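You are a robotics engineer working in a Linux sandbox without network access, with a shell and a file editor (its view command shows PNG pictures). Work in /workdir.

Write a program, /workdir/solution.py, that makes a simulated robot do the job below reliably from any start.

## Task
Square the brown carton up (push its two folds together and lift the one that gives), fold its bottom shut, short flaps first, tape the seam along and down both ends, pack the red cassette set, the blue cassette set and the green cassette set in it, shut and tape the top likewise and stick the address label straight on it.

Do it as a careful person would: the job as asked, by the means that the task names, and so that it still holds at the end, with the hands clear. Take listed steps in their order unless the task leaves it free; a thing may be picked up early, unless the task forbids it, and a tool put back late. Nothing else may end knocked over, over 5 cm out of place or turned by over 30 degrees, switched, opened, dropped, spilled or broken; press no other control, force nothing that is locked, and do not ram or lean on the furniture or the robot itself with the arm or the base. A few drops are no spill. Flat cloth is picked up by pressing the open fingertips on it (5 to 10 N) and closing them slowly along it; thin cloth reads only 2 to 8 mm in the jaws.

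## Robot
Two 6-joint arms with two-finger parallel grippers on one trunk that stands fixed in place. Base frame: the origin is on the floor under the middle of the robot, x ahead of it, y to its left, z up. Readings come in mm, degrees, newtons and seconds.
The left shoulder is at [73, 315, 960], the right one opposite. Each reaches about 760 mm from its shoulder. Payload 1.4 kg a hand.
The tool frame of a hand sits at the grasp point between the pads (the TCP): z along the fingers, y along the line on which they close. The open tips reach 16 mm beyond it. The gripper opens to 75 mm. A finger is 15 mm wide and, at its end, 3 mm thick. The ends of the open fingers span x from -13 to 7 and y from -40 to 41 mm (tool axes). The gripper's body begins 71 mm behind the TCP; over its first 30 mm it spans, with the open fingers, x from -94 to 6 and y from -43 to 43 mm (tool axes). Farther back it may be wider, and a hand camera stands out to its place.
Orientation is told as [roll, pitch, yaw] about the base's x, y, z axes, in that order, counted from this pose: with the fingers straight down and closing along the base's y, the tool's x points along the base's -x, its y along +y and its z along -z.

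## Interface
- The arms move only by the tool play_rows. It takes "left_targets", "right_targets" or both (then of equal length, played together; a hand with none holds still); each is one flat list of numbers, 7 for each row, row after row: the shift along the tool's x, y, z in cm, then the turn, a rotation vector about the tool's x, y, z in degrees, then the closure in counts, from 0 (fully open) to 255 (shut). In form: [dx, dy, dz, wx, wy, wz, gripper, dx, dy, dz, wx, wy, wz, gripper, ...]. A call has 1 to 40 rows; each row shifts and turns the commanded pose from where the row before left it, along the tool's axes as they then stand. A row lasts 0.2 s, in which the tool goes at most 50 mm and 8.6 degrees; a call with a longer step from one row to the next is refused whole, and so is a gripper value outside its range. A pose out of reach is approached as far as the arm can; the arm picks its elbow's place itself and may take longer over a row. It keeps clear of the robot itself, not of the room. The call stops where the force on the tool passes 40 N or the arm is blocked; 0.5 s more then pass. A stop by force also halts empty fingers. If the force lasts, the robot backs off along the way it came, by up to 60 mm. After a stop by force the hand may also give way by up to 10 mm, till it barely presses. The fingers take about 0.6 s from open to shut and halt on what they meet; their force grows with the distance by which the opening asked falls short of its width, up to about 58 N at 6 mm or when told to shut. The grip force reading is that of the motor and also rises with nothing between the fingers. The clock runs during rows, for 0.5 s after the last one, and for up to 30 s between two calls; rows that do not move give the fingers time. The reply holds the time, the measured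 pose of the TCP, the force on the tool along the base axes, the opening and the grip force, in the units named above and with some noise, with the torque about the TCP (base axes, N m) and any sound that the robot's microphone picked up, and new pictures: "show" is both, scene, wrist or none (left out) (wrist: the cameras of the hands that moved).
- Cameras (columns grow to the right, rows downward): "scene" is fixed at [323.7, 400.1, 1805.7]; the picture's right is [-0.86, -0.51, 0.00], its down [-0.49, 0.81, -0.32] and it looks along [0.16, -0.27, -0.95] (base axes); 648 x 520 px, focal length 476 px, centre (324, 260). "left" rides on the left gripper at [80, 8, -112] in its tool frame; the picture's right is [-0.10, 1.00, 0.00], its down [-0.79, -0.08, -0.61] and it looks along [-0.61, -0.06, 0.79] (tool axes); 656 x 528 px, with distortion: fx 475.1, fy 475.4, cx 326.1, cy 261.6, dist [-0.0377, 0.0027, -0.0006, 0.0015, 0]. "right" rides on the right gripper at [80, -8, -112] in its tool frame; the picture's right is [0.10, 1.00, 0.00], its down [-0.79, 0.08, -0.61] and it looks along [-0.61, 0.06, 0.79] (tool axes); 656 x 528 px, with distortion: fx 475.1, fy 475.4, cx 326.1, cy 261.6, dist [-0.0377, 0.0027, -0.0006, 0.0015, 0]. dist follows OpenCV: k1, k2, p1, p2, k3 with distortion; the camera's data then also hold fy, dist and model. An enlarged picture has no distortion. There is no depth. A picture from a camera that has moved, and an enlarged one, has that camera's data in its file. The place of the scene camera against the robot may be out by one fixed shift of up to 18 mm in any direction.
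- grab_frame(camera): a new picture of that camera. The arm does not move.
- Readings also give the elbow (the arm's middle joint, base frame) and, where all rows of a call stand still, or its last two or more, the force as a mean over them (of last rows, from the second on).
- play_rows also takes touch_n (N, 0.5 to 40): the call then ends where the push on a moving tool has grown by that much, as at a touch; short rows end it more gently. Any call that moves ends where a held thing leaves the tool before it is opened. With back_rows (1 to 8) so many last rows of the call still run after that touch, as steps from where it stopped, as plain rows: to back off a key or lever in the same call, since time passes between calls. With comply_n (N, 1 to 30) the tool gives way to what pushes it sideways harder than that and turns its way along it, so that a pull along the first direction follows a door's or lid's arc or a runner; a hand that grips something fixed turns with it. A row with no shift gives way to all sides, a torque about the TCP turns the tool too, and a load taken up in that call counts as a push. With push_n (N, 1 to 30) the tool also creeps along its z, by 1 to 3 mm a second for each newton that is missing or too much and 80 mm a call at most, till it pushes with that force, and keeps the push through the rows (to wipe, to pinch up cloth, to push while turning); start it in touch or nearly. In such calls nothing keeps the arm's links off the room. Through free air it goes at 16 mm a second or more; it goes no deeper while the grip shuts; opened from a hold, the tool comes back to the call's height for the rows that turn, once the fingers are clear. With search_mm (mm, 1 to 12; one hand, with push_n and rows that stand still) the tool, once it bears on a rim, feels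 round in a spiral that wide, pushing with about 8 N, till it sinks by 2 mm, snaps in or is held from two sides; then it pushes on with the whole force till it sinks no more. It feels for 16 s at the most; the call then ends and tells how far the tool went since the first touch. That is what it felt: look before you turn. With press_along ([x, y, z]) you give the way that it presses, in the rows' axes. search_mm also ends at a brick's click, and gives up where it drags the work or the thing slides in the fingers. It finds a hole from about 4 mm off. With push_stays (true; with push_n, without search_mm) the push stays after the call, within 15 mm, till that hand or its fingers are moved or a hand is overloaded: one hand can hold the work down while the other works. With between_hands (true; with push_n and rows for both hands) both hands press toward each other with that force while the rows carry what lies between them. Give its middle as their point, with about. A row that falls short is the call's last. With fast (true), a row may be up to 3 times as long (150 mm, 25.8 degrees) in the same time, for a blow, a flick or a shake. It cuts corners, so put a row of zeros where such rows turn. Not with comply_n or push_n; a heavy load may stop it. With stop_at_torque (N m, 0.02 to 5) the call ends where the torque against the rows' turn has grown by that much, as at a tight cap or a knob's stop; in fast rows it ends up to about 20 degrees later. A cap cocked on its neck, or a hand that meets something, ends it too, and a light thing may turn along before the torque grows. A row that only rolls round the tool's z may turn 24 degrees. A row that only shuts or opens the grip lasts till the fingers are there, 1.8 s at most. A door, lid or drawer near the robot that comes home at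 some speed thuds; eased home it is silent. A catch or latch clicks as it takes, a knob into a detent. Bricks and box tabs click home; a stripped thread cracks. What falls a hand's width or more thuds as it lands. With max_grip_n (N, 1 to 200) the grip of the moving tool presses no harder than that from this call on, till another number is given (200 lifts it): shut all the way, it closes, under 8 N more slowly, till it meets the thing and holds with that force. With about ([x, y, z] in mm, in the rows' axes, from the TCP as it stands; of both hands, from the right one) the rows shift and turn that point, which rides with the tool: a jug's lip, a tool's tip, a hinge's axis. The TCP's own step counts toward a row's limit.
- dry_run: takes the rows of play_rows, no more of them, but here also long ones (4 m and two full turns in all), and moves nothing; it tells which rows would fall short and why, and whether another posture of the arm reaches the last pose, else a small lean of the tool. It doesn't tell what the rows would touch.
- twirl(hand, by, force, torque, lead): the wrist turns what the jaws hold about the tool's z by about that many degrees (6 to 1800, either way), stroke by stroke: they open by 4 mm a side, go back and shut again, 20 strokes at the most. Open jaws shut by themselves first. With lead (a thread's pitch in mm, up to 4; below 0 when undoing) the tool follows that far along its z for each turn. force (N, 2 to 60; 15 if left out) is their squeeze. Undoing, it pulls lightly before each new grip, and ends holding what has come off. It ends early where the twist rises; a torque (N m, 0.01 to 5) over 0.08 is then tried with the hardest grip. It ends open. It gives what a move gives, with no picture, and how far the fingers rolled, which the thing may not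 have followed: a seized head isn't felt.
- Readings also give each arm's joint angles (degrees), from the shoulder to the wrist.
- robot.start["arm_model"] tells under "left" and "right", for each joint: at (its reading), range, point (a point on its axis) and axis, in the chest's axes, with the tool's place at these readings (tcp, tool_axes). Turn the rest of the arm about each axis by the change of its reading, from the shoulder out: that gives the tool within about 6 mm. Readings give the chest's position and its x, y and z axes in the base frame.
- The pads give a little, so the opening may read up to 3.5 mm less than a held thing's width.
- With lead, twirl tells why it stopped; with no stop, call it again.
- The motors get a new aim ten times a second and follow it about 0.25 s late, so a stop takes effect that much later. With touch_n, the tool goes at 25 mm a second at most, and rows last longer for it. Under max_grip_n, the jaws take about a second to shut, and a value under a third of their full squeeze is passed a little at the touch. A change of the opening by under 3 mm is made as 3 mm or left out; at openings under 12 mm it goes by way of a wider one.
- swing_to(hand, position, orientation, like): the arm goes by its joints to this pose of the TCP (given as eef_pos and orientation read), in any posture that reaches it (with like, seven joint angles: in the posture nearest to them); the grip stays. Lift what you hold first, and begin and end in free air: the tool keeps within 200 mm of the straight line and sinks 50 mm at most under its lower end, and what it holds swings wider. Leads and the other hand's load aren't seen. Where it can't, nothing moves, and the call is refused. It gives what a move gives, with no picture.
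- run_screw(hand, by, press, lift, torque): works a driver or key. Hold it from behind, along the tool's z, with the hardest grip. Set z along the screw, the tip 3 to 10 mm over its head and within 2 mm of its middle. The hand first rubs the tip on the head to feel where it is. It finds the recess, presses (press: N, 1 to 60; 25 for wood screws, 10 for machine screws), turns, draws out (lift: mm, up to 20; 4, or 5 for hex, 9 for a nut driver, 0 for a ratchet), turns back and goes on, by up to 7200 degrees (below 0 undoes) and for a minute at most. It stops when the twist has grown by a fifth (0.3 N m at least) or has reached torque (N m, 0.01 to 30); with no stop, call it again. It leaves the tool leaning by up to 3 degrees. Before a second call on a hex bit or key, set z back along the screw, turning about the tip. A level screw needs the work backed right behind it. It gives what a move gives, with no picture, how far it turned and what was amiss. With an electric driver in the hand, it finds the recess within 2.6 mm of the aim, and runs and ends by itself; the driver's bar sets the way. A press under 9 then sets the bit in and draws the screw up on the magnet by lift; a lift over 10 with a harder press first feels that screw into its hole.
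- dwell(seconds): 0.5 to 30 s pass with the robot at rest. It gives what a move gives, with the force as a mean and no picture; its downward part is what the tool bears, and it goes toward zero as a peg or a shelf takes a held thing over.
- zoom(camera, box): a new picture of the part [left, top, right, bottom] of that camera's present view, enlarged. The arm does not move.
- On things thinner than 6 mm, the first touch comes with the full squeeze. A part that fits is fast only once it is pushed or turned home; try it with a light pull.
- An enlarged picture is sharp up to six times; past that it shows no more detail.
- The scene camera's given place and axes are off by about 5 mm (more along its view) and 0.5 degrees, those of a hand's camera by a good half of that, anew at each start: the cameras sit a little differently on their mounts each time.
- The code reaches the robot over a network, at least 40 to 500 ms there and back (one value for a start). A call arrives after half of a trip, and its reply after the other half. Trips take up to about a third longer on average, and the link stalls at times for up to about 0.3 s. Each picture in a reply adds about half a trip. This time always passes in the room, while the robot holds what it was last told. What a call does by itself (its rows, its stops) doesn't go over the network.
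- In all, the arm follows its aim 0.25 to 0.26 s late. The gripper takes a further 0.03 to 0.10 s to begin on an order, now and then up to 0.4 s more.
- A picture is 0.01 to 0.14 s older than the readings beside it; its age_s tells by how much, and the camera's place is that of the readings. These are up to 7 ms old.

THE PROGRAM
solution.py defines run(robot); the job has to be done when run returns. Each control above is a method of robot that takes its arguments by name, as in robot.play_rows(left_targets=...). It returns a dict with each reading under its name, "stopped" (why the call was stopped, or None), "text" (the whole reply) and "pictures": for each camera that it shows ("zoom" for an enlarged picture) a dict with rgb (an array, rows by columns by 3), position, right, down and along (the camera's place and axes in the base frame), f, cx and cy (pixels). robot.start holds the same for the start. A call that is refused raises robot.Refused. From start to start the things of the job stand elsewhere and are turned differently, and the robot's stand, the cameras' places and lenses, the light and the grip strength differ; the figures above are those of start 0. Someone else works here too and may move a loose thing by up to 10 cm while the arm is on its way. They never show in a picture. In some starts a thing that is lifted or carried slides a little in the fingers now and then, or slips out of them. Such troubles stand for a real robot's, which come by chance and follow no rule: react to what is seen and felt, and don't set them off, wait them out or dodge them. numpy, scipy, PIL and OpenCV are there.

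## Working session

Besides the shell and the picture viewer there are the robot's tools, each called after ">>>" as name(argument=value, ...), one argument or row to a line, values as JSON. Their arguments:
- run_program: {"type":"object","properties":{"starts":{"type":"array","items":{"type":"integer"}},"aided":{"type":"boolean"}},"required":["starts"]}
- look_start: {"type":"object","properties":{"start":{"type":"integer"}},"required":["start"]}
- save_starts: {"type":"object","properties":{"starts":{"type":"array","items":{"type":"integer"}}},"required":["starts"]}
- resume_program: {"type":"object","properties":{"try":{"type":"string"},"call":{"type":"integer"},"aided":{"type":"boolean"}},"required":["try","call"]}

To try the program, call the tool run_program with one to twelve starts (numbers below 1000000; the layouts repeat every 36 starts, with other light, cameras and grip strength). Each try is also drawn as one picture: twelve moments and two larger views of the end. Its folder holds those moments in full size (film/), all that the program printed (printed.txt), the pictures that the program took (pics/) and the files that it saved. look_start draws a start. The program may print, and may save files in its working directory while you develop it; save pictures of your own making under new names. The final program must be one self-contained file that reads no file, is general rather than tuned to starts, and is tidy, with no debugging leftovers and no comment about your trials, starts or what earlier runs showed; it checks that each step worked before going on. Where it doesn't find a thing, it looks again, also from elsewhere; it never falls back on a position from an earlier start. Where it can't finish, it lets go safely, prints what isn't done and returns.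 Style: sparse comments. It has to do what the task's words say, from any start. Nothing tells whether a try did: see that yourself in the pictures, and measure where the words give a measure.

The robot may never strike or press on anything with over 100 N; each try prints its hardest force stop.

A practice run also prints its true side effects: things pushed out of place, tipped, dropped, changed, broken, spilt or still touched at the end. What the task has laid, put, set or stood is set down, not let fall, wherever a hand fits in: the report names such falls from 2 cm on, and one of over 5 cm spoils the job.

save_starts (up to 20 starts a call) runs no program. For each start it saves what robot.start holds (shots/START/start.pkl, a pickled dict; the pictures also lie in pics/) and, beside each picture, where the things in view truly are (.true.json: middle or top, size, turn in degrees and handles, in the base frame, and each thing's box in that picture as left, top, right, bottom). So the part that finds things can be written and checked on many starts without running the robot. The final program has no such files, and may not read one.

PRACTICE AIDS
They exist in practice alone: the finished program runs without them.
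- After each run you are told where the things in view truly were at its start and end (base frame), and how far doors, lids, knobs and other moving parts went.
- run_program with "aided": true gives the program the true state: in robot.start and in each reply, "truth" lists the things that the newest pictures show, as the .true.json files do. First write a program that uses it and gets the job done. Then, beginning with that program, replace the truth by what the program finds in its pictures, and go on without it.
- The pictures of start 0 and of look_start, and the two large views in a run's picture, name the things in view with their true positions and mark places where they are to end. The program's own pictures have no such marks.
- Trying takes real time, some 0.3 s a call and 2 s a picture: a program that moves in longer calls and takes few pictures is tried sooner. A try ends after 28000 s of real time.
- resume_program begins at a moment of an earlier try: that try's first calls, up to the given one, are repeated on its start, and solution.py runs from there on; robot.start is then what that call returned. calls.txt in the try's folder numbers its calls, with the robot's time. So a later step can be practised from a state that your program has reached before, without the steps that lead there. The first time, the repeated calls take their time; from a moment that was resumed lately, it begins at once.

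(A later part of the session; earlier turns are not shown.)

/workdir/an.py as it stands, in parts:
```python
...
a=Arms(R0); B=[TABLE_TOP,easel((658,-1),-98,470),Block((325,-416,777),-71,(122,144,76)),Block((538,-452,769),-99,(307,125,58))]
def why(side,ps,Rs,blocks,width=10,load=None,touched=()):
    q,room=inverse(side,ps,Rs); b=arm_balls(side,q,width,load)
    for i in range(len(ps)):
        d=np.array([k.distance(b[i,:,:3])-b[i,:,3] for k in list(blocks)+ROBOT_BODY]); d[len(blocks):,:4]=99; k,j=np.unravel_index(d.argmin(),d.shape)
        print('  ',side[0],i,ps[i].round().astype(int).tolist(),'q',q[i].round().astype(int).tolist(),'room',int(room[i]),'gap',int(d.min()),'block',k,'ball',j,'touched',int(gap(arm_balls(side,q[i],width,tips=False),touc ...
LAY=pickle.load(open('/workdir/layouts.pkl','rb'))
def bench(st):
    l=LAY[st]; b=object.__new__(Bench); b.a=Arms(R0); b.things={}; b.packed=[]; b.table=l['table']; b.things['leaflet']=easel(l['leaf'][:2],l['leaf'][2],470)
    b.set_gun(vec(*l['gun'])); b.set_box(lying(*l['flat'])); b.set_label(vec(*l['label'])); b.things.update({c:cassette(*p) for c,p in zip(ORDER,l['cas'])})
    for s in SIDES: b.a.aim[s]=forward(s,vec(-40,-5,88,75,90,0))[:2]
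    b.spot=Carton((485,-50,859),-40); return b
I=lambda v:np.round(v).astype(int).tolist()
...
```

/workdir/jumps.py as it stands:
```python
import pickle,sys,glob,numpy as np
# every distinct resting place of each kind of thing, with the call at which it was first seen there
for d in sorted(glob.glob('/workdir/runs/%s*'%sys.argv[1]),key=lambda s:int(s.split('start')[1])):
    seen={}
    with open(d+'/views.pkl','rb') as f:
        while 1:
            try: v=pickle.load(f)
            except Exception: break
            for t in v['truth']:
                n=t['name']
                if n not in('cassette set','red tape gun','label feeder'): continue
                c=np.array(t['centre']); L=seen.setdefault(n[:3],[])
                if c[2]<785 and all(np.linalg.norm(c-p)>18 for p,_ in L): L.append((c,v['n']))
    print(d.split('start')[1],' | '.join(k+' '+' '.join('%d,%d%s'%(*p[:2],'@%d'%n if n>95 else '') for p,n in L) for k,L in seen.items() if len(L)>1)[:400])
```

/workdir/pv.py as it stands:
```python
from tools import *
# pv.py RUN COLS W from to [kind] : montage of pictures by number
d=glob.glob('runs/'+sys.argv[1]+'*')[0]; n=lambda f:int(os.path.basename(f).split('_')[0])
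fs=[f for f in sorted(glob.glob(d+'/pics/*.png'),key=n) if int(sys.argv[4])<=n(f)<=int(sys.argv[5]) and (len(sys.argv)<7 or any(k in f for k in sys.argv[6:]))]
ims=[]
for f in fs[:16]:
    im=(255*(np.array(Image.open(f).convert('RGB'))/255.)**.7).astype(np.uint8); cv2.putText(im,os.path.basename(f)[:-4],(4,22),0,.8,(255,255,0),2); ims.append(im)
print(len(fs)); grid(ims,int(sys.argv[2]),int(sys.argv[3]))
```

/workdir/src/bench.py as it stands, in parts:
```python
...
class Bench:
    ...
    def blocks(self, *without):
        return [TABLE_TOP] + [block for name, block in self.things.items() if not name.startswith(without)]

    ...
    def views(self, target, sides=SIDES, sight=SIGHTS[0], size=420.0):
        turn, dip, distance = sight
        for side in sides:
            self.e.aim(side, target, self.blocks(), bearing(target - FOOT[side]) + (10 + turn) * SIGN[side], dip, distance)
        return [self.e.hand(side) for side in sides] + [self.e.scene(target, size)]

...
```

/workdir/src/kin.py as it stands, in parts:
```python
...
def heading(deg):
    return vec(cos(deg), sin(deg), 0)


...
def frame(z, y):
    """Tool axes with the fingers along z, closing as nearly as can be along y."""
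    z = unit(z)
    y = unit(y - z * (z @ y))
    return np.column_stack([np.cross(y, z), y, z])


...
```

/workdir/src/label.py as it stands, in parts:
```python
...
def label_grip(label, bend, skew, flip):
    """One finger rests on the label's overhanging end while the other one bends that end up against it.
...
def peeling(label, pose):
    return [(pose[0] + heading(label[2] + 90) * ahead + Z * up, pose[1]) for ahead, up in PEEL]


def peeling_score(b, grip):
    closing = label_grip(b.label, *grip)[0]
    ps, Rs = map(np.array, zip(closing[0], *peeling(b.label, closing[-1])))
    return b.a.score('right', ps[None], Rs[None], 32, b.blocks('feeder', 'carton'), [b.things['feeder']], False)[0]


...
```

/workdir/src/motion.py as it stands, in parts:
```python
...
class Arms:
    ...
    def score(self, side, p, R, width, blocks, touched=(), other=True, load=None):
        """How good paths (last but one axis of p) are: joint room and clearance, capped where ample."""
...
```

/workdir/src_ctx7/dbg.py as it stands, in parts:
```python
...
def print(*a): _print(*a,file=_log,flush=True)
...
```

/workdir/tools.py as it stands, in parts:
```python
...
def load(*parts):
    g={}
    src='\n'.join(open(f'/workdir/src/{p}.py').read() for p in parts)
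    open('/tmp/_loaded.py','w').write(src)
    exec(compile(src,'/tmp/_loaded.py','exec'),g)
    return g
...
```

View /tmp/m.png

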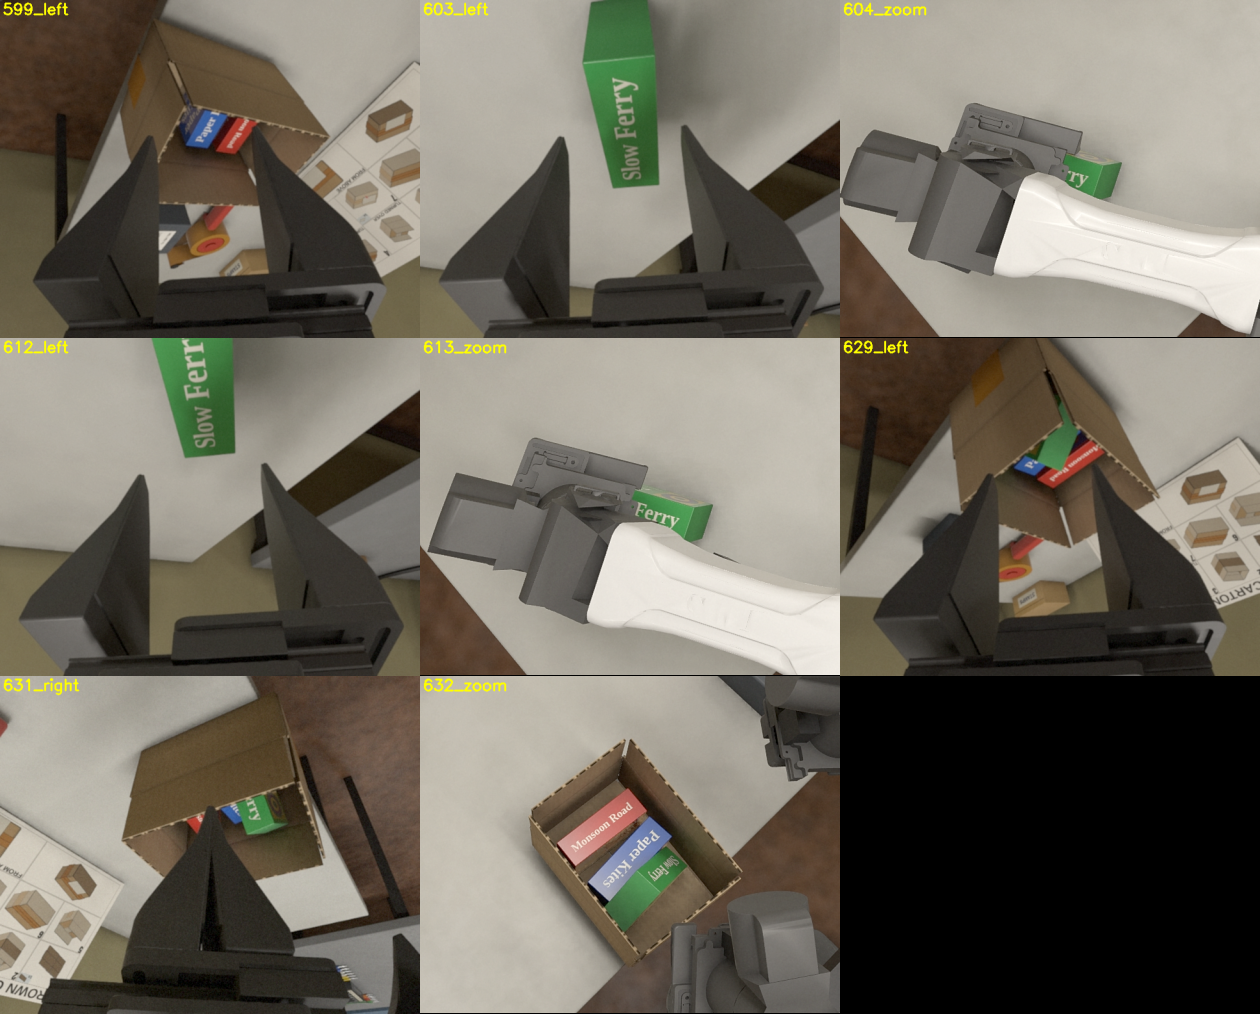

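```bash
cd /workdir; f(){ sed 's/[][(),]/ /g; s/\. / /g; s/  */ /g' | cut -c1-150; }; for s in 18 20; do echo "== $s"; grep -E '^(>> [289]|pick|put|clear|STOP|glance|TROUBLE|packed|   call.*thud)' runs/077_start$s/log.txt | f | head -24; python3 jumps.py 077_start$s | grep -i cass | head -12 | cut -c1-150; done; grep -h 'STOP.*left the tool' runs/077*/log.txt | cut -c1-100; python3 -c "
import json,glob
t=json.load(open(glob.glob('shots/13/*/*scene*.true.json')[0])) if glob.glob('shots/13/*/*scene*.true.json') else None
print([x for x in (t if isinstance(t,list) else t['things']) if 'cassette' in x['name']][0])"
```

```text
== 18
>> 2 make room
clear blue blue red 308 243 243
pick blue 0 0 0 0 26 -0.42 0 -0.91 8.8 359.5 360 
put -2.2 2.8 -6.3 36.6 12.6
clear red red 308 182 182
pick red 1 0 0 0 26 -0.42 0 -0.91 15.0 519.5 440 
put -1 0.46 -0.3 36.6 14.3
clear green green 350 31 31
pick green 1 0 0 0 26 -0.42 0 -0.91 11.7 559.5 520 
put -35.2 -3.7 -26.7 36.6 14.9
>> 8 turn it over
>> 9 pack it
pick red 0 0 18 0 26 -0.24 0 -0.97 2.0 482.7 5.5 
TROUBLE Trouble 'the red cassette set is not to be seen' pack move_cassette pick_cassette search
pick red 0 0 18 0 26 -0.24 0 -0.97 2.9 482.6 8.5 
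TROUBLE Trouble 'the red cassette set is not to be seen' pack move_cassette pick_cassette search
pick red 0 0 28 0 26 -0.24 0 -0.97 3.2 482.9 8.1 
TROUBLE Trouble 'the red cassette set is not to be seen' pack move_cassette pick_cassette search
== 20
>> 2 make room
clear green green blue red 387 387 387
pick green 3 0 0 0 26 0.21 0 -0.98 15.0 404.5 440 
put -0.98 -0.29 -0.8 36.5 9.0
clear blue blue red 387 278 278
pick blue 0 0 0 0 26 0.42 0 -0.91 15.0 564.5 500 
put -0.01 0.17 0.75 36.4 14.8
clear red red 387 198 198
pick red 0 0 0 0 26 0.62 0 -0.79 8.8 504.5 540 
put 0.3 1.7 1.1 36.4 14.3
>> 8 turn it over
>> 9 pack it
pick red 1 0 -18 0 26 0.24 0 -0.97 3.7 501.5 44.6 
put -1.5 -1.8 -2.8 36.3 14.6
packed red 3398.4 502.0 46.0 783.0 96.0 0 564.0 503.0 776.0 30.0 0 405.0 441.0 776.0 -30.0 0 
pick blue 1 0 -28 0 26 0.24 0 -0.97 6.3 451 40.8 
put -0.7 -0.1 -4.4 36.3 15.7
packed blue 2133.9 502.0 46.0 783.0 96.0 0 450.0 44.0 780.0 -84.0 0 405.0 441.0 776.0 -30.0 0 
pick green 1 0 -18 0 26 0.12 0 -0.99 1.0 375.5 92 
 call 566 heard: thud
STOP 1001.1 stopped in row 9 left hand : the held thing left the tool; the commanded pose is now the measured one
pick green 0 0 18 0 26 -0.12 0 -0.99 1.0 375.5 92 
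pick green 0 0 18 0 26 -0.12 0 -0.99 1.0 375.5 92 
pick green 0 0 18 0 26 -0.12 0 -0.99 1.0 375.5 92 
STOP 1306.0 stopped in row 6 (right hand): the held thing left the tool; the commanded pose is now t
STOP 1001.1 stopped in row 9 (left hand): the held thing left the tool; the commanded pose is now th
STOP 261.5 stopped in row 6 (left hand): the held thing left the tool; the commanded pose is now the
{'name': 'cassette set', 'centre': [334.0, 405.0, 776.0], 'size': [112.0, 37.0, 72.0], 'yaw': -81.0, 'tilt': 0, 'foot_top_z': [740.0, 812.0], 'box': [240, 355, 263, 401]}
```

```bash
cd /workdir; cat > cas.py <<'E'
import pickle,sys,glob
f=open(glob.glob('runs/'+sys.argv[1]+'*')[0]+'/views.pkl','rb'); last=None
while 1:
    try: v=pickle.load(f)
    except EOFError: break
    c=[(*map(int,t['centre']),int(t['yaw']),t['tilt']) for t in v['truth'] if t['name']==(sys.argv[2] if len(sys.argv)>2 else 'cassette set')]
    seen=globals().setdefault('seen',set())
    new=[x for x in c if not any(abs(x[0]-y[0])+abs(x[1]-y[1])+abs(x[2]-y[2])<4 for y in seen)]
    if new: print(v['n'],round(v['t']),v['source'],new); seen|=set(new)
E
python3 cas.py 077_start18; python3 cas.py 077_start20; sed -n '/^>> 12/,$p' runs/077_start12/log.txt | sed 's/[][(),]/ /g; s/\. / /g; s/  */ /g' | cut -c1-150 | head -16;  sed -n '/^>> 12/,$p' runs/077_start13/log.txt | sed 's/[][(),]/ /g; s/\. / /g; s/  */ /g' | cut -c1-150 | head -16
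```

```text
1 0 scene [(522, 87, 776, 174, 0), (561, 179, 776, -25, 0), (573, 341, 776, -50, 0)]
122 218 left [(366, 362, 776, -90, 0)]
138 253 left [(523, 443, 776, 180, 0)]
232 378 left [(523, 499, 758, -180, 90), (618, 447, 778, 16, 132)]
1 0 scene [(628, 250, 776, -145, 0), (464, 300, 776, 72, 0), (499, 453, 776, 58, 0)]
122 229 left [(405, 441, 776, -30, 0)]
136 249 left [(564, 503, 776, 30, 0)]
152 282 left [(506, 542, 776, -150, 0)]
503 880 left [(502, 46, 783, 96, 0)]
529 925 left [(450, 44, 780, -84, 0)]
553 981 left [(478, 91, 783, 88, 0), (426, 95, 780, -91, 0)]
571 1009 left [(536, 338, 758, -66, 90)]
>> 12 stick the label on
label grip 75 0 -1 0.2
label grip 75 -15 -1 4.1
best 3
carry 15.0 485.9 -85 790 480.7 -52.5 789.2 0.16 -0.97 -0.18 0.55 0.8 -0.22 
moved? 0.5 0.6 -2.3 -0.2 85.4 1580
span -2.3 73.1 21.2 1.3 -74.3 23 
 #858 squeezed W 89.9 Bb:90 Fb:90 Lb:90 Bt:90 Ft:90 Lt:90 Rt:90 488 -89 790 145.0 90 l -12 -5 4 4 6 -1 48.3 r 3 1 5 -3 -5 1 0.0 
span 147.4 146.1
 #860 half W 89.9 Bb:90 Fb:90 Lb:90 Bt:90 Ft:90 Lt:90 Rt:90 484.5 -71 791 157.0 91 l -7 -5 8 3 5 -5 48.3 r -2 4 9 -3 -5 -2 0.0 
span 147.4 146.0
 #862 carried W 89.9 Bb:90 Fb:90 Lb:90 Bt:90 Ft:90 Lt:90 Rt:90 483 -59 790 161.0 90 l -6 -5 -1 -1 8 2 48.0 r -3 4 0 -2 -7 4 0.0 
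 lift 2.3 91.1 
 seen 480 -56.7 789.2 -18.6 90.2 90 90 90 90 | W 89.9 Bb:90 Fb:90 Bt:90 Ft:90 Lt:90 Rt:90 483 -58.5 790 161.0 90 
label grip 75 -15 -1 4.1
label 287.6 -371.8 -99.7 287.3 -371.3 -99.3 290.0 -374.0 815.0 -99.0 
>> 12 stick the label on
label grip 68 -45 1 -3.5
label grip 60 30 1 6
best 3
carry 4.7 471.1 -125.7 790 462.5 -48 789.2 -0.03 -0.98 -0.18 0.53 0.82 -0.22 
moved? 0.39 -0 0.88 -0.52 80.0 1500
span -0.7 72.2 19.5 0.1 -74.5 24.8 
 #762 squeezed W 87.7 Bb:90 Fb:90 Lb:90 Bt:90 Ft:90 Lt:90 Rt:90 482 -123.5 790 135.0 90 l -13 -2 6 4 5 -2 47.9 r 8 -2 2 -6 -5 0 0.0 
span 146.8 147.1
 #764 half W 87.7 Bb:90 Fb:90 Lb:90 Bt:90 Ft:90 Lt:90 Rt:90 474.5 -77.5 791 160.0 89 l -7 -5 11 3 4 -3 47.6 r 2 5 9 -3 -4 -2 0.0 
span 146.8 146.6
 #766 carried W 87.7 Bb:90 Fb:90 Lb:90 Bt:90 Ft:90 Lt:90 Rt:90 471.5 -47.5 790 173.0 90 l -7 -5 4 -2 7 2 47.9 r 5 7 2 -2 -8 3 0.0 
 lift -0.2 89.6 10.6 
 seen 461 -51.7 789.2 -7.2 92.0 90 90 90 90 | W 87.7 Bb:90 Fb:90 Rb:90 Bt:90 Ft:90 Lt:90 Rt:90 472 -47 790 173.0 90 
best 3
carry 13.2 461 -51.7 789.2 460.4 -28.6 789.2 0.1 -0.97 -0.22 0.34 0.92 -0.22 
```

```bash
cd /workdir; f(){ sed 's/[][(),]/ /g; s/\. / /g; s/  */ /g' | cut -c1-130; }; for s in 12 13 14 22 23; do echo "== $s"; sed -n '/^>> 12/,$p' runs/077_start$s/log.txt | grep -E '^(label|  #.*(open|pinched|peeled)|STOP|TROUBLE|REACH)' | f | head -$((s==12?7:s==13?16:6)); done; ls runs/077_start12/pics | grep -v json | awk -F_ '$1>920 && $1<960' | tr '\n' ' '
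```

```text
== 12
label grip 75 0 -1 0.2
label grip 75 -15 -1 4.1
label grip 75 -15 -1 4.1
label 287.6 -371.8 -99.7 287.3 -371.3 -99.3 290.0 -374.0 815.0 -99.0 
 #881 open tip 231.6 -362.4 813.8 290.0 -374.0 815.0 -99.0 0 -0.7 1 -2.5 32.0
 #885 pinched tip 231.9 -366.4 815.6 290.0 -374.0 816.0 -99.0 0 14.3 2.5 -0.2 0.0
 #887 peeled tip 299.2 -376.2 946.2 290.0 -374.0 815.0 -99.0 0 1.2 3.4 -0.9 0.0
== 13
label grip 68 -45 1 -3.5
label grip 60 30 1 6
label grip 60 15 1 6
label 293.5 -429.2 -71.9 292.3 -424.6 -71.5 305.0 -424.0 815.0 -71.0 
 #808 open tip 240.7 -440.9 809.5 305.0 -424.0 815.0 -71.0 0 -0.79 -0.43 -0.89 31.8
STOP 1306.0 stopped in row 6 right hand : the held thing left the tool; the commanded pose is now the measured one
TROUBLE Slipped 'a thing keeps slipping out of the fingers' stick_label peel_label play
label grip 60 15 1 6
label grip 60 15 1 6
label 292.3 -424.6 -71.5 305.9 -419.3 -72.1 319.0 -418.0 815.0 -72.0 
label grip 60 15 1 6
label 305.9 -419.3 -72.1 306.2 -418.5 -72 319.0 -418.0 815.0 -72.0 
 #840 open tip 254.2 -435.5 810 319.0 -418.0 815.0 -72.0 0 -1.8 0.2 -0.8 31.8
 #844 pinched tip 261.5 -432.6 818.6 320.0 -418.0 820.0 -72.0 0 4.1 1.6 -1.4 10.5
 #846 peeled tip 319.5 -413.9 946.2 352.0 -408.0 902.0 -73.0 66 -1.7 -0.1 1 0.3
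label lies 471.4 -57.3 -85.7 462.1 -57.4 -85.8 100.0 460.7 -32.2 789.2 4.0 482.0 -53.0 840.0 -85.0 0 
== 14
label grip 60 0 -1 6
label grip 60 0 -1 6
label 454.1 -272.7 -101.8 449.2 -268.5 -101.4 460.0 -263.0 815.0 -101.0 
 #727 open tip 395.5 -257.7 807.7 460.0 -263.0 815.0 -101.0 0 1.6 -0.9 0.7 31.6
 #731 pinched tip 402.3 -261.3 814.1 460.0 -263.0 816.0 -101.0 0 8.4 -0.1 2.3 10.1
 #733 peeled tip 464.2 -270.5 945.4 460.0 -264.0 815.0 -101.0 0 0.4 -1.7 1 0.0
== 22
label grip 60 0 -1 6
label grip 60 0 -1 6
label 350.5 -329.2 -89.8 347.4 -328.3 -89.7 355.0 -330.0 815.0 -90.0 
 #774 open tip 293.2 -329 808.7 355.0 -330.0 815.0 -90.0 0 -0.77 0.66 -0.06 32.5
 #778 pinched tip 300.3 -329.5 813.6 355.0 -330.0 816.0 -90.0 0 6 1.3 3.1 11.8
 #780 peeled tip 359.2 -328.3 944.9 384.0 -330.0 905.0 -90.0 67 2 0.4 1.8 0.4
== 23
label grip 60 0 -1 6
label grip 60 0 -1 6
label 398.4 -305.5 -90.3 396.6 -305.9 -90.4 398.0 -306.0 815.0 -90.0 
 #744 open tip 341.7 -305.5 808.7 398.0 -306.0 815.0 -90.0 0 -0.39 -0.51 -0.82 31.9
 #748 pinched tip 348.3 -307.9 813 398.0 -306.0 817.0 -90.0 0 6.9 1.8 2.8 10.5
 #750 peeled tip 410.4 -309.2 946.2 431.0 -308.0 903.0 -90.0 67 -0.2 2.7 -0.4 0.3
924_left.png 926_right.png 927_zoom.png 933_right.png 934_zoom.png 938_zoom.png 942_zoom.png 944_zoom.png 946_zoom.png 951_right.png 952_zoom.png 958_zoom.png 
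```

```bash
cd /workdir; cat > /tmp/t.py <<'E'
import sys; sys.path.insert(0,'/workdir')
from an import *
print(LABEL, sorted((I(l['label']),k) for k,l in (LAY.items() if isinstance(LAY,dict) else enumerate(LAY)))[:9])
for st in [k for _,k in sorted((l['label'][0],k) for k,l in (LAY.items() if isinstance(LAY,dict) else enumerate(LAY)))[:5]]:
    b=bench(st); print(st,I(b.label))
    for bend in (45,52,60,68):
        print('  ',bend,[[int(peeling_score(b,(bend,sk,fl))) for sk in (-75,-60,-45,-30,-15,0,15,30,45,60,75)] for fl in (1,-1)])
b=bench(12)
for g in ((60,-15,-1),(60,30,1)):
    cl=label_grip(b.label,*g)[0]; ps,Rs=map(np.array,zip(cl[0],*peeling(b.label,cl[-1])[::2])); why('right',ps,Rs,b.blocks('feeder','carton'),32,touched=[b.things['feeder']])
E
python3 /tmp/t.py 2>&1 | cut -c1-170
```

```text
[ 76. 114.] [([252, -204, -83], 33), ([273, -213, -106], 27), ([278, -269, -93], 30), ([280, -269, -112], 31), ([288, -372, -100], 12), ([293, -429, -72], 13), ([293, -28
33 [252, -204, -83]
   45 [[-26, -38, -57, -86, -59, -15, -24, -6, -36, -19, -17], [-21, -6, -41, -40, -29, -28, -9, -50, -26, -90, -42]]
   52 [[-34, -48, -87, -88, -43, -6, -9, -4, -30, -13, -10], [-20, -5, -39, -34, -28, -25, -5, -18, -12, -61, -52]]
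   60 [[-43, -58, -91, -52, -29, -2, -5, 0, -22, -6, -8], [-19, -5, -42, -27, -27, -25, -1, -4, -2, -47, -91]]
   68 [[-52, -90, -55, -40, -18, -19, -24, -25, -19, -8, -9], [-18, -6, -35, -25, -28, -24, -23, -22, -21, -36, -91]]
27 [273, -213, -106]
   45 [[-34, -31, -42, -58, -89, -91, -32, -84, -60, 0, -23], [-31, -18, -3, -18, -20, -21, -25, -10, -68, -92, -56]]
   52 [[-34, -40, -51, -87, -91, -51, -23, -43, -14, -35, -21], [-30, -17, -3, -10, -19, -22, -26, -7, -36, -54, -45]]
   60 [[-40, -49, -61, -91, -56, -39, -15, -12, -10, -36, -15], [-30, -17, -3, -6, -14, -21, -25, -3, -10, -14, -34]]
   68 [[-48, -58, -91, -57, -46, -30, -8, -7, -5, -36, -14], [-29, -17, -4, -1, -8, -14, -17, -24, -6, -9, -25]]
30 [278, -269, -93]
   45 [[-28, -45, -87, -90, -29, -36, -11, -28, -37, -15, -2], [-17, 0, -26, -29, -29, -4, -12, -17, -50, -90, -37]]
   52 [[-37, -54, -90, -50, -16, -7, -6, -22, -30, -12, -1], [-16, 0, -20, -20, -21, -1, -7, -7, -36, -91, -46]]
   60 [[-46, -89, -57, -37, -6, -3, -1, -18, -23, -9, 0], [-15, 0, -12, -14, -19, -21, -2, -1, -23, -56, -56]]
   68 [[-55, -91, -47, -26, -14, -17, -15, -13, -13, -4, 0], [-15, -1, -4, -9, -13, -15, -15, -14, -14, -45, -91]]
31 [280, -269, -112]
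   45 [[-30, -34, -47, -86, -90, -49, -50, -17, -4, -43, -23], [-27, -13, 0, -5, -13, -21, -2, -12, -70, -35, -90]]
   52 [[-32, -43, -57, -88, -59, -35, -16, -14, -2, -41, -23], [-26, -12, 2, 2, -8, -17, 0, -9, -33, -22, -91]]
   60 [[-41, -52, -90, -61, -46, -23, -6, -9, -33, -37, -22], [-25, -12, 1, 5, -3, -12, -18, -5, -8, -12, -90]]
   68 [[-50, -91, -91, -50, -35, -14, -2, -3, -28, -40, -22], [-24, -12, 0, 10, 1, -6, -12, 0, -3, -4, -53]]
12 [288, -372, -100]
   45 [[-38, -90, -41, -11, -11, -7, -29, -20, -9, -7, -17], [-5, -4, -4, -18, -9, -12, -9, -44, -90, -51, -31]]
   52 [[-47, -89, -30, -5, -7, -2, -21, -19, -8, -4, -15], [-4, -3, 2, -7, -4, -8, -4, -33, -60, -60, -39]]
   60 [[-57, -53, -21, -13, 0, -24, -17, -15, -11, -2, -15], [-3, -2, 6, -1, -8, -1, -15, -23, -48, -90, -48]]
   68 [[-91, -43, -13, -5, -9, -17, -12, -9, -7, -3, -14], [-3, -1, 7, 3, -2, -6, -9, -15, -38, -57, -57]]
   r 0 [227, -357, 823] q [20, -23, 173, 12, 118, -61] room 2 gap -11 block 7 ball 23 touched 24
   r 1 [240, -360, 841] q [17, -26, 169, 17, 117, -64] room 6 gap 2 block 7 ball 23 touched 26
   r 2 [245, -360, 876] q [16, -32, 162, 30, 116, -65] room 13 gap 22 block 7 ball 23 touched 58
   r 3 [294, -369, 931] q [9, -25, 146, 36, 114, -72] room 29 gap 96 block 7 ball 23 touched 111
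   r 0 [225, -369, 823] q [-65, 14, 149, 30, 51, 23] room 26 gap -20 block 7 ball 25 touched 15
   r 1 [239, -372, 841] q [-61, 10, 147, 33, 50, 27] room 28 gap -5 block 7 ball 21 touched 15
   r 2 [244, -372, 876] q [-60, 3, 143, 43, 50, 28] room 31 gap 4 block 7 ball 15 touched 47
   r 3 [293, -381, 931] q [-51, 0, 131, 50, 49, 40] room 38 gap 73 block 7 ball 15 touched 102
```

```bash
cd /workdir; cat > /tmp/t.py <<'E'
import sys; sys.path.insert(0,'/workdir')
from an import *
def ps_(b,grip,side):
    closing = label_grip(b.label, *grip)[0]
    ps, Rs = map(np.array, zip(closing[0], *peeling(b.label, closing[-1]), (closing[0][0]+Z*45,closing[0][1])))
    return b.a.score(side, ps[None], Rs[None], 32, b.blocks('feeder', 'carton'), [b.things['feeder']], False)[0]
items=sorted((l['label'][0],k) for k,l in (LAY.items() if isinstance(LAY,dict) else enumerate(LAY)))
for st in [k for _,k in items[:11]]:
    b=bench(st); print(st,I(b.label),'gun',I(b.gun))
    for side in SIDES:
        r=sorted(((round(ps_(b,(bend,sk,fl),side),1),bend,sk,fl) for bend in (45,52,60,66) for sk in range(-60,61,10) for fl in (1,-1)),reverse=True)
        print('   ',side,[(float(x[0]),*x[1:]) for x in r[:5]], sum(x[0]>4 for x in r))
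E
python3 /tmp/t.py 2>&1 | cut -c1-170
```

```text
33 [252, -204, -83] gun [545, -329, -84]
    left [(-7.8, 45, -10, 1), (-11.0, 52, -10, 1), (-14.9, 60, -10, 1), (-17.9, 66, -10, 1), (-19.1, 45, -60, -1)] 0
    right [(-0.3, 60, 30, 1), (-0.6, 66, 30, -1), (-0.6, 66, 20, 1), (-1.1, 66, 10, 1), (-2.8, 60, 20, -1)] 0
27 [273, -213, -106] gun [510, -274, -92]
    left [(-4.9, 45, -60, -1), (-5.1, 45, -50, -1), (-6.8, 45, -40, -1), (-7.3, 66, -60, 1), (-7.9, 66, -10, 1)] 0
    right [(0.1, 66, -40, -1), (0.1, 60, -40, -1), (-0.1, 66, 30, -1), (-0.5, 45, 20, -1), (-1.1, 45, 60, 1)] 0
30 [278, -269, -93] gun [484, -347, -100]
    left [(-1.4, 66, -30, 1), (-1.7, 45, -20, 1), (-8.4, 52, -20, 1), (-12.2, 66, -50, 1), (-13.3, 45, -60, -1)] 0
    right [(-0.1, 52, -60, -1), (-0.4, 45, -60, -1), (-0.5, 60, -10, 1), (-0.5, 60, -60, -1), (-0.9, 60, 10, -1)] 0
31 [280, -269, -112] gun [515, -350, -92]
    left [(2.2, 66, -60, 1), (-2.0, 45, -50, -1), (-2.1, 66, -50, 1), (-2.5, 45, -60, -1), (-3.0, 45, -40, -1)] 0
    right [(9.5, 66, -30, -1), (7.4, 52, -40, -1), (6.1, 60, -40, -1), (5.9, 60, -30, -1), (4.7, 66, -40, -1)] 5
12 [288, -372, -100] gun [525, -399, -86]
    left [(-2.9, 66, -60, 1), (-5.1, 60, -50, 1), (-6.3, 45, -40, 1), (-7.9, 60, -60, 1), (-10.7, 66, -50, 1)] 0
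    right [(6.8, 66, -40, -1), (4.9, 66, -50, -1), (3.7, 60, -40, -1), (3.2, 60, -50, -1), (2.1, 66, -30, -1)] 2
2 [293, -288, -76] gun [506, -301, -91]
    left [(-9.4, 66, -40, 1), (-9.8, 66, -50, 1), (-10.7, 45, -30, 1), (-13.6, 66, -60, 1), (-14.1, 60, -40, 1)] 0
    right [(10.9, 66, 40, 1), (9.9, 66, 30, 1), (9.7, 60, 40, 1), (7.4, 52, 40, 1), (6.1, 60, 30, 1)] 7
13 [293, -429, -72] gun [523, -459, -100]
    left [(-22.3, 45, -60, 1), (-22.4, 52, -60, 1), (-23.6, 60, -60, 1), (-24.3, 66, -60, 1), (-25.7, 45, -60, -1)] 0
    right [(15.0, 66, 10, 1), (15.0, 60, 20, 1), (15.0, 60, 10, 1), (14.3, 52, 20, 1), (12.9, 66, 20, 1)] 11
28 [295, -320, -90] gun [515, -355, -92]
    left [(-2.2, 60, -40, 1), (-5.3, 66, -60, 1), (-7.2, 66, -40, 1), (-7.5, 66, -50, 1), (-9.2, 45, -30, 1)] 0
    right [(4.9, 66, 50, 1), (4.5, 66, -50, -1), (3.2, 60, 50, 1), (3.1, 66, 40, 1), (1.1, 66, -40, -1)] 2
29 [295, -292, -102] gun [533, -402, -64]
    left [(2.8, 66, -60, 1), (-0.1, 66, -50, 1), (-3.0, 45, -20, 1), (-3.4, 66, -40, 1), (-3.5, 60, -30, 1)] 0
    right [(10.9, 66, -40, -1), (9.9, 66, -30, -1), (9.7, 60, -40, -1), (6.1, 60, -30, -1), (5.6, 52, -40, -1)] 7
32 [305, -280, -90] gun [507, -304, -85]
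    left [(2.2, 66, -60, 1), (-0.2, 66, -50, 1), (-0.9, 66, -40, 1), (-5.5, 60, -30, 1), (-5.8, 60, -50, 1)] 0
    right [(7.5, 66, 40, 1), (7.5, 66, 30, 1), (7.5, 66, -30, -1), (7.5, 66, -40, -1), (5.1, 66, 20, 1)] 8
35 [328, -306, -94] gun [530, -341, -92]
    left [(15.0, 66, -60, 1), (11.4, 66, -50, 1), (8.7, 60, -60, 1), (6.7, 60, -50, 1), (0.7, 52, -60, 1)] 4
    right [(15.0, 66, 30, 1), (15.0, 66, 20, 1), (15.0, 66, -20, -1), (15.0, 66, -30, -1), (15.0, 60, -20, -1)] 32
```

```bash
cd /workdir; python3 pv.py 077_start12 3 430 933 944; python3 -c "
import json,glob
t=json.load(open(glob.glob('shots/33/*/*scene*.true.json')[0]))
print([x for x in (t if isinstance(t,list) else t['things']) if 'label' in x['name']])"; cat src/find.py | sed -n '/^LABEL/p;/def label_sheet/,$p'
```

```text
5
[{'name': 'address label', 'centre': [252.0, -204.0, 815.0], 'size': [76.0, 114.0, 0.0], 'yaw': -83.0, 'tilt': 0, 'foot_top_z': [814.0, 816.0], 'box': [377, 327, 439, 399]}, {'name': 'label feeder', 'centre': [278.0, -201.0, 777.0], 'size': [120.0, 118.0, 75.0], 'yaw': -83.0, 'tilt': 0, 'foot_top_z': [740.0, 815.0], 'box': [372, 310, 455, 392]}]
LABEL = vec(76, 114)
def label_sheet(x, y, yaw, height=75.0):
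    return Block((x, y, TABLE + height), rot(Z, yaw) @ np.column_stack([Z, X, Y]), (0.2, *LABEL))


def find_table(views):
    """The table's near edge and its left and right ends."""
    grey = np.nan_to_num(plan_of(views, 'paper', 0)) > 0.5
    xs, ys = GROUND[:, 0, 0], GROUND[0, :, 1]
    near = np.argmax(grey[:, np.abs(ys) < 450].mean(1) > 0.25)
    ends = ys[ndimage.binary_opening(grey[near + 10:near + 70].mean(0) > 0.5, np.ones(15))]
    return xs[near] - CELL / 2, ends.max(), ends.min()


def inside(table, points, margin=(0, 0)):
    """How far the points lie within the table's edges, less a margin at its near edge and at its ends."""
    near, left, right = table
    return np.minimum(points[..., 0] - near - margin[0], np.minimum(left - points[..., 1], points[..., 1] - right) - margin[1])


def find_leaflet(marks):
    marks = marks[(marks[:, 2] > TABLE + 85) & (marks[:, 0] > 540) & (np.abs(marks[:, 1]) < 600)]
    if len(marks) < 30:
        raise Trouble('the leaflet is not to be seen')
    feet = marks[:, :2] - np.outer(marks[:, 2] - TABLE, (0.577, 0))
    line = least_squares(lambda k: k[0] + k[1] * feet[:, 1] - feet[:, 0], (np.median(feet[:, 0]), 0), loss='cauchy', f_scale=4).x
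    y = np.percentile(marks[np.abs(line[0] + line[1] * feet[:, 1] - feet[:, 0]) < 8, 1], (1, 99)).mean() - 18
    return easel((line[0] + line[1] * y, y), bearing((line[1], 1)), 470)


def find_flat(views, others=()):
    """The flat carton's (x, y, yaw) and how far it seems to lie over the table."""
    shape = lambda k: lying(*k[:3], lift=k[3]).plates()
    guesses = [(*(p[:2] - 70 * heading(p[2])[:2]), p[2], 0) for p in locate([(plan_of(views, 'card', 10, others), (340, 240))], count=2)]
    values = best_fit(shape, guesses, (7, 7, 2, 6), views, 'card', others, 12)
    if values is None:
        return None
    middle = vec(*values[:2], TABLE + values[3] + 11) + 70 * heading(values[2])

    def slots(yaw):
        lines = middle + np.array(list(itertools.product((-105, -85, -65, 65, 85, 105), range(-40, -19), (0,))))[:, (1, 0, 2)] @ rot(Z, yaw).T
        tones, free = (np.concatenate([v.sample(image(v), lines.reshape(6, -1, 3)) for v in views])
                       for image in (lambda v: v.tones()[..., 1], lambda v: v.free))
        return np.mean((np.median(tones, 1) - tones.min(1))[free.min(1) > 0.9].tolist() or 0.2)

    yaw = wrap(max((values[2], values[2] + 180), key=slots))
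    return best_fit(shape, [(*(middle - 70 * heading(yaw))[:2], yaw, values[3])], (2, 2, 1, 3), views, 'card', others, 12)


def elsewhere(views, box, others):
    """Where on the table an opened carton in that state may be."""
    body = box.body()
    level, top = np.flatnonzero(np.abs(body.axes[2]) < 0.5), 2 * (body.middle[2] - TABLE)
    for place in locate([(plan_of(views, 'card', share * top, others), body.size[level]) for share in (0.1, 0.4, 0.7)], count=2):
        R = rot(Z, wrap(place[2] - bearing(body.axes[:, level[0]]), 180))
        yield box.but(middle=vec(*place[:2], body.middle[2]) + R @ (box.middle - body.middle), axes=R @ box.axes)


def find_gun(views, others=()):
    guesses = locate([(plan_of(views, 'red', 57, others), (62, 62), (35, 8)), (plan_of(views, 'red', 42, others), (130, 24), (-90, -20)),
                      (plan_of(views, 'tape', 53, others), (100, 100), (35, 8))], 360, 1, 0.3)
    return best_fit(lambda k: gun_parts(*k)[:1], guesses, (4, 4, 3), views, 'red', [*others, *(gun_parts(*g)[1] for g in guesses)], 4, least=0.4)


def find_label(views, table, others=()):
    """The label as it lies on its feeder."""
    dark = plan_of(views, 'dark', 72, others) * (inside(table, GROUND, (10, 70)) > 0), (120, 118), (0, 26)
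    light = ndimage.grey_closing(np.nan_to_num(plan_of(views, 'paper', 75, others)), 3), LABEL
    guesses = [g for g in locate([dark, dark, light], 360, 8) if abs(wrap(g[2] + 90)) < 75]
    return best_fit(lambda k: [label_sheet(*k)], guesses, (6, 6, 4), views, 'paper', others, 4)


def find_cassette(views, colour, others=(), masked=()):
    """A cassette set that stands on its long edge."""
    clear = np.all([b.distance(GROUND + Z * 30) > 0 for b in [TABLE_TOP, *masked]], 0)
    guesses = locate([(plan_of(views, colour, height, others) * clear, CASSETTE[:2]) for height in (70, 45)])
    return best_fit(lambda k: [cassette(*k)], [(*g, 0) for g in guesses], (8, 8, 5, 3), views, colour, others, 6)
```

View /tmp/m.png

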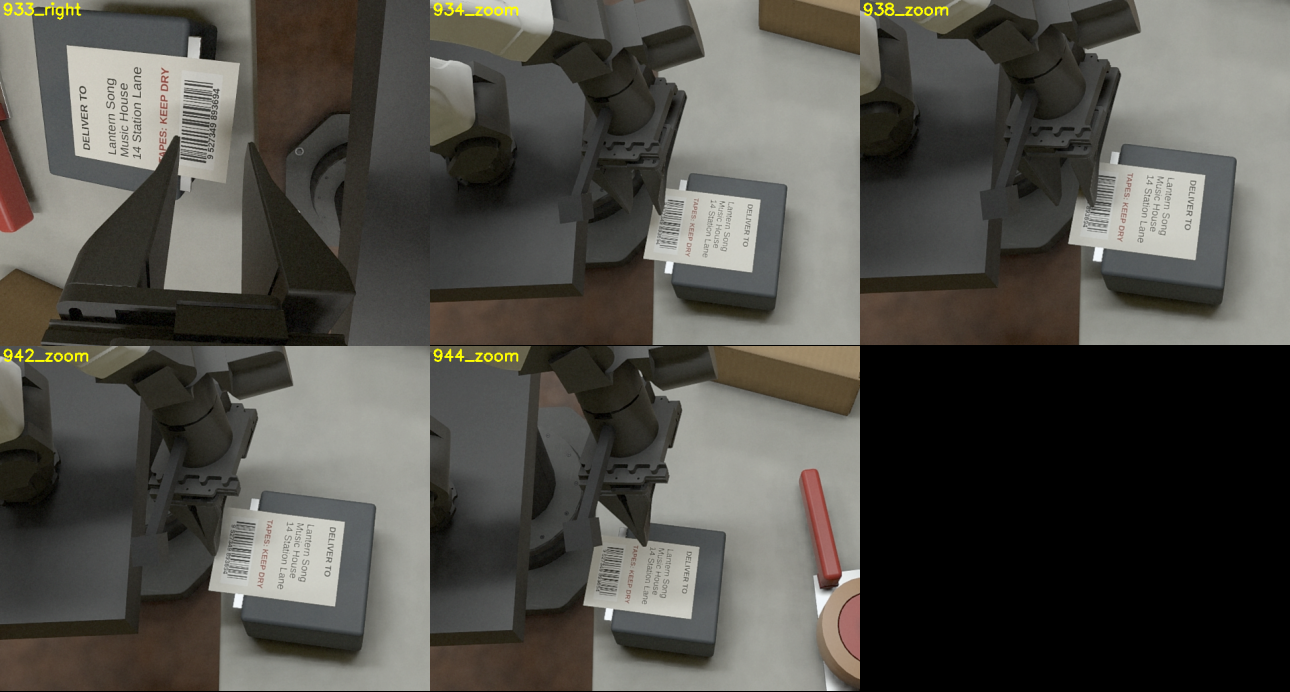

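```bash
cd /workdir; cat > /tmp/t.py <<'E'
import sys; sys.path.insert(0,'/workdir')
from an import *
LIFT=((-8,0,75,0),(4,1,75,0),(8.5,15,75,.4),(14,21,60,.8),(18,24,30,1),(20,26,0,1))
def ps_(b,bend,more,skew,flip,show=0):
    label=b.label; u,v=heading(label[2]),heading(label[2]+90); edge=vec(*label[:2],TABLE+75)-v*57
    P=[]
    for ahead,up,w,t in LIFT:
        R=rot(u,-bend-more*t)@frame(v*cos(skew)-u*sin(skew),Z*flip); P.append((edge+v*ahead+Z*up+R[:,1]*flip*w/2,R))
    P=[(P[0][0]+Z*45,P[0][1])]+P+peeling(label,P[-1])[1::2]
    ps,Rs=map(np.array,zip(*P)); W=[75]+[l[2] for l in LIFT]+[0]*3
    if show: why('right',ps,Rs,b.blocks('feeder','carton'),32,touched=[b.things['feeder']])
    return min(b.a.score('right', ps[None,:4], Rs[None,:4], 75, b.blocks('feeder', 'carton'), [b.things['feeder']], False)[0],b.a.score('right', ps[None,3:], Rs[None,3:], 20, b.blocks('feeder', 'carton'), [b.things['feeder']], False)[0])
items=sorted((l['label'][0],k) for k,l in (LAY.items() if isinstance(LAY,dict) else enumerate(LAY)))
for st in [k for _,k in items[:11]]+[14,22]:
    b=bench(st); print(st,I(b.label))
    for bend,more in ((66,0),(72,0),(72,10),(72,18)):
        print('   ',bend,more,[[int(ps_(b,bend,more,sk,fl)) for sk in (-45,-30,-15,0,15,30,45)] for fl in (1,-1)])
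E
python3 /tmp/t.py 2>&1 | cut -c1-170
```

```text
33 [252, -204, -83]
    66 0 [[-50, -32, -10, -12, -10, -9, -4], [-17, -15, -19, -23, -19, -20, -19]]
    72 0 [[-43, -25, -5, -8, -7, -5, -1], [-11, -12, -16, -19, -15, -15, -14]]
    72 10 [[-41, -23, -4, -8, -7, -4, -1], [-10, -9, -11, -19, -15, -15, -14]]
    72 18 [[-41, -23, -4, -8, -7, -4, -1], [-10, -9, -11, -19, -15, -15, -14]]
27 [273, -213, -106]
    66 0 [[-91, -52, -38, -21, -3, -4, -3], [-4, 1, 6, 2, -1, -7, -3]]
    72 0 [[-56, -45, -32, -17, -8, -6, -10], [-5, 2, 10, 8, 4, -3, -1]]
    72 10 [[-55, -43, -30, -15, -8, -3, -10], [-8, 1, 10, 9, 6, 1, 0]]
    72 18 [[-55, -43, -30, -15, -8, -1, -10], [-11, -2, 6, 9, 6, 1, 0]]
30 [278, -269, -93]
    66 0 [[-40, -17, -5, -1, 1, 1, -2], [-2, 1, 3, 2, 0, -4, -1]]
    72 0 [[-33, -12, 0, 4, 6, 2, -1], [-1, 2, 8, 8, 5, 2, 1]]
    72 10 [[-31, -10, 0, 4, 9, 2, -1], [-1, 2, 10, 9, 5, 2, 3]]
    72 18 [[-31, -10, 0, 4, 9, 2, -1], [-1, 2, 10, 9, 5, 2, 3]]
31 [280, -269, -112]
    66 0 [[-58, -44, -27, -6, -13, -8, -14], [-2, 1, 9, 9, 2, -10, -1]]
    72 0 [[-51, -37, -21, -3, -10, -7, -13], [-1, 2, 10, 15, 5, -6, -2]]
    72 10 [[-49, -35, -19, -1, -8, -4, -13], [-4, 2, 10, 15, 5, -2, 0]]
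    72 18 [[-49, -35, -19, -1, -8, -4, -13], [-7, 0, 8, 14, 5, -2, 2]]
12 [288, -372, -100]
    66 0 [[-2, -3, -2, 0, 4, 1, -2], [-2, 1, 9, 9, 8, -7, -31]]
    72 0 [[0, 3, 2, 4, 7, 2, -1], [-1, 2, 10, 14, 13, -4, -25]]
    72 10 [[1, 3, 2, 4, 8, 2, -1], [-1, 2, 10, 14, 15, -2, -23]]
    72 18 [[1, 3, 2, 4, 8, 2, -1], [-1, 2, 10, 14, 11, -2, -23]]
2 [293, -288, -76]
    66 0 [[1, 8, 8, 13, 9, 1, -2], [-2, 1, 4, 0, 0, -13, -36]]
    72 0 [[4, 13, 13, 15, 10, 2, -1], [-1, 2, 7, 5, 4, -9, -30]]
    72 10 [[5, 13, 13, 15, 10, 2, -1], [-1, 2, 8, 5, 4, -7, -28]]
    72 18 [[5, 13, 13, 14, 10, 2, -1], [-1, 2, 8, 5, 4, -7, -28]]
13 [293, -429, -72]
    66 0 [[0, 4, 10, 15, 9, 1, -12], [-7, -6, -19, -32, -45, -57, -91]]
    72 0 [[3, 8, 15, 15, 10, 0, -13], [-3, -6, -17, -29, -40, -50, -59]]
    72 10 [[3, 13, 15, 15, 8, -4, -16], [-2, -4, -15, -26, -38, -49, -58]]
    72 18 [[3, 13, 15, 14, 3, -8, -19], [-2, -4, -15, -26, -38, -49, -58]]
28 [295, -320, -90]
    66 0 [[-9, 5, 9, 11, 9, 1, -2], [-2, 1, 9, 9, 9, -2, -27]]
    72 0 [[-6, 12, 14, 15, 10, 2, -1], [-1, 2, 10, 14, 15, 0, -22]]
    72 10 [[-4, 12, 14, 15, 10, 2, -1], [-1, 2, 10, 14, 15, 1, -20]]
    72 18 [[-4, 11, 14, 14, 10, 2, -1], [-1, 2, 10, 14, 12, 1, -20]]
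29 [295, -292, -102]
    66 0 [[-40, -18, 1, 3, 7, 1, -2], [-2, 1, 9, 15, 9, 7, 9]]
    72 0 [[-34, -14, 5, 8, 10, 2, -1], [-1, 2, 10, 15, 14, 12, 11]]
    72 10 [[-32, -12, 6, 8, 10, 2, -1], [-1, 2, 10, 15, 14, 12, 12]]
    72 18 [[-32, -12, 6, 8, 10, 2, -1], [-1, 2, 10, 14, 14, 12, 12]]
32 [305, -280, -90]
    66 0 [[-24, 0, 11, 11, 9, 1, -2], [-2, 1, 9, 13, 10, 12, -7]]
    72 0 [[-19, 1, 15, 15, 10, 2, -1], [-1, 2, 10, 15, 15, 15, -4]]
    72 10 [[-18, 2, 15, 15, 10, 2, -1], [-1, 2, 10, 15, 15, 15, -2]]
    72 18 [[-18, 2, 12, 14, 10, 2, -1], [-1, 2, 10, 14, 14, 11, -2]]
35 [328, -306, -94]
    66 0 [[-16, 5, 15, 15, 9, 1, -2], [-2, 1, 9, 15, 14, 14, -6]]
    72 0 [[-12, 7, 15, 15, 10, 2, -1], [-1, 2, 10, 15, 15, 15, -3]]
    72 10 [[-11, 8, 15, 15, 10, 2, -1], [-1, 2, 10, 15, 15, 15, -2]]
    72 18 [[-11, 8, 12, 14, 10, 2, -1], [-1, 2, 10, 14, 13, 10, -2]]
14 [454, -273, -102]
    66 0 [[-22, -5, 6, 15, 9, 1, -2], [-2, 1, 9, 15, 15, 14, 11]]
    72 0 [[-19, -4, 7, 15, 10, 2, -1], [-4, 2, 10, 15, 15, 15, 12]]
    72 10 [[-18, -3, 7, 15, 10, 2, -1], [-16, -2, 8, 15, 15, 15, 12]]
    72 18 [[-27, -11, 0, 6, 10, 2, -1], [-30, -14, -4, 2, 8, 12, 12]]
22 [350, -329, -90]
    66 0 [[4, 14, 15, 15, 9, 1, -2], [-2, 1, 9, 15, 15, 2, -17]]
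    72 0 [[6, 15, 15, 15, 10, 2, -1], [-1, 2, 10, 15, 15, 4, -14]]
    72 10 [[7, 15, 15, 15, 10, 2, -1], [-1, 2, 10, 15, 15, 5, -13]]
    72 18 [[7, 12, 14, 13, 10, 2, -1], [-1, 2, 10, 14, 11, 5, -13]]
```

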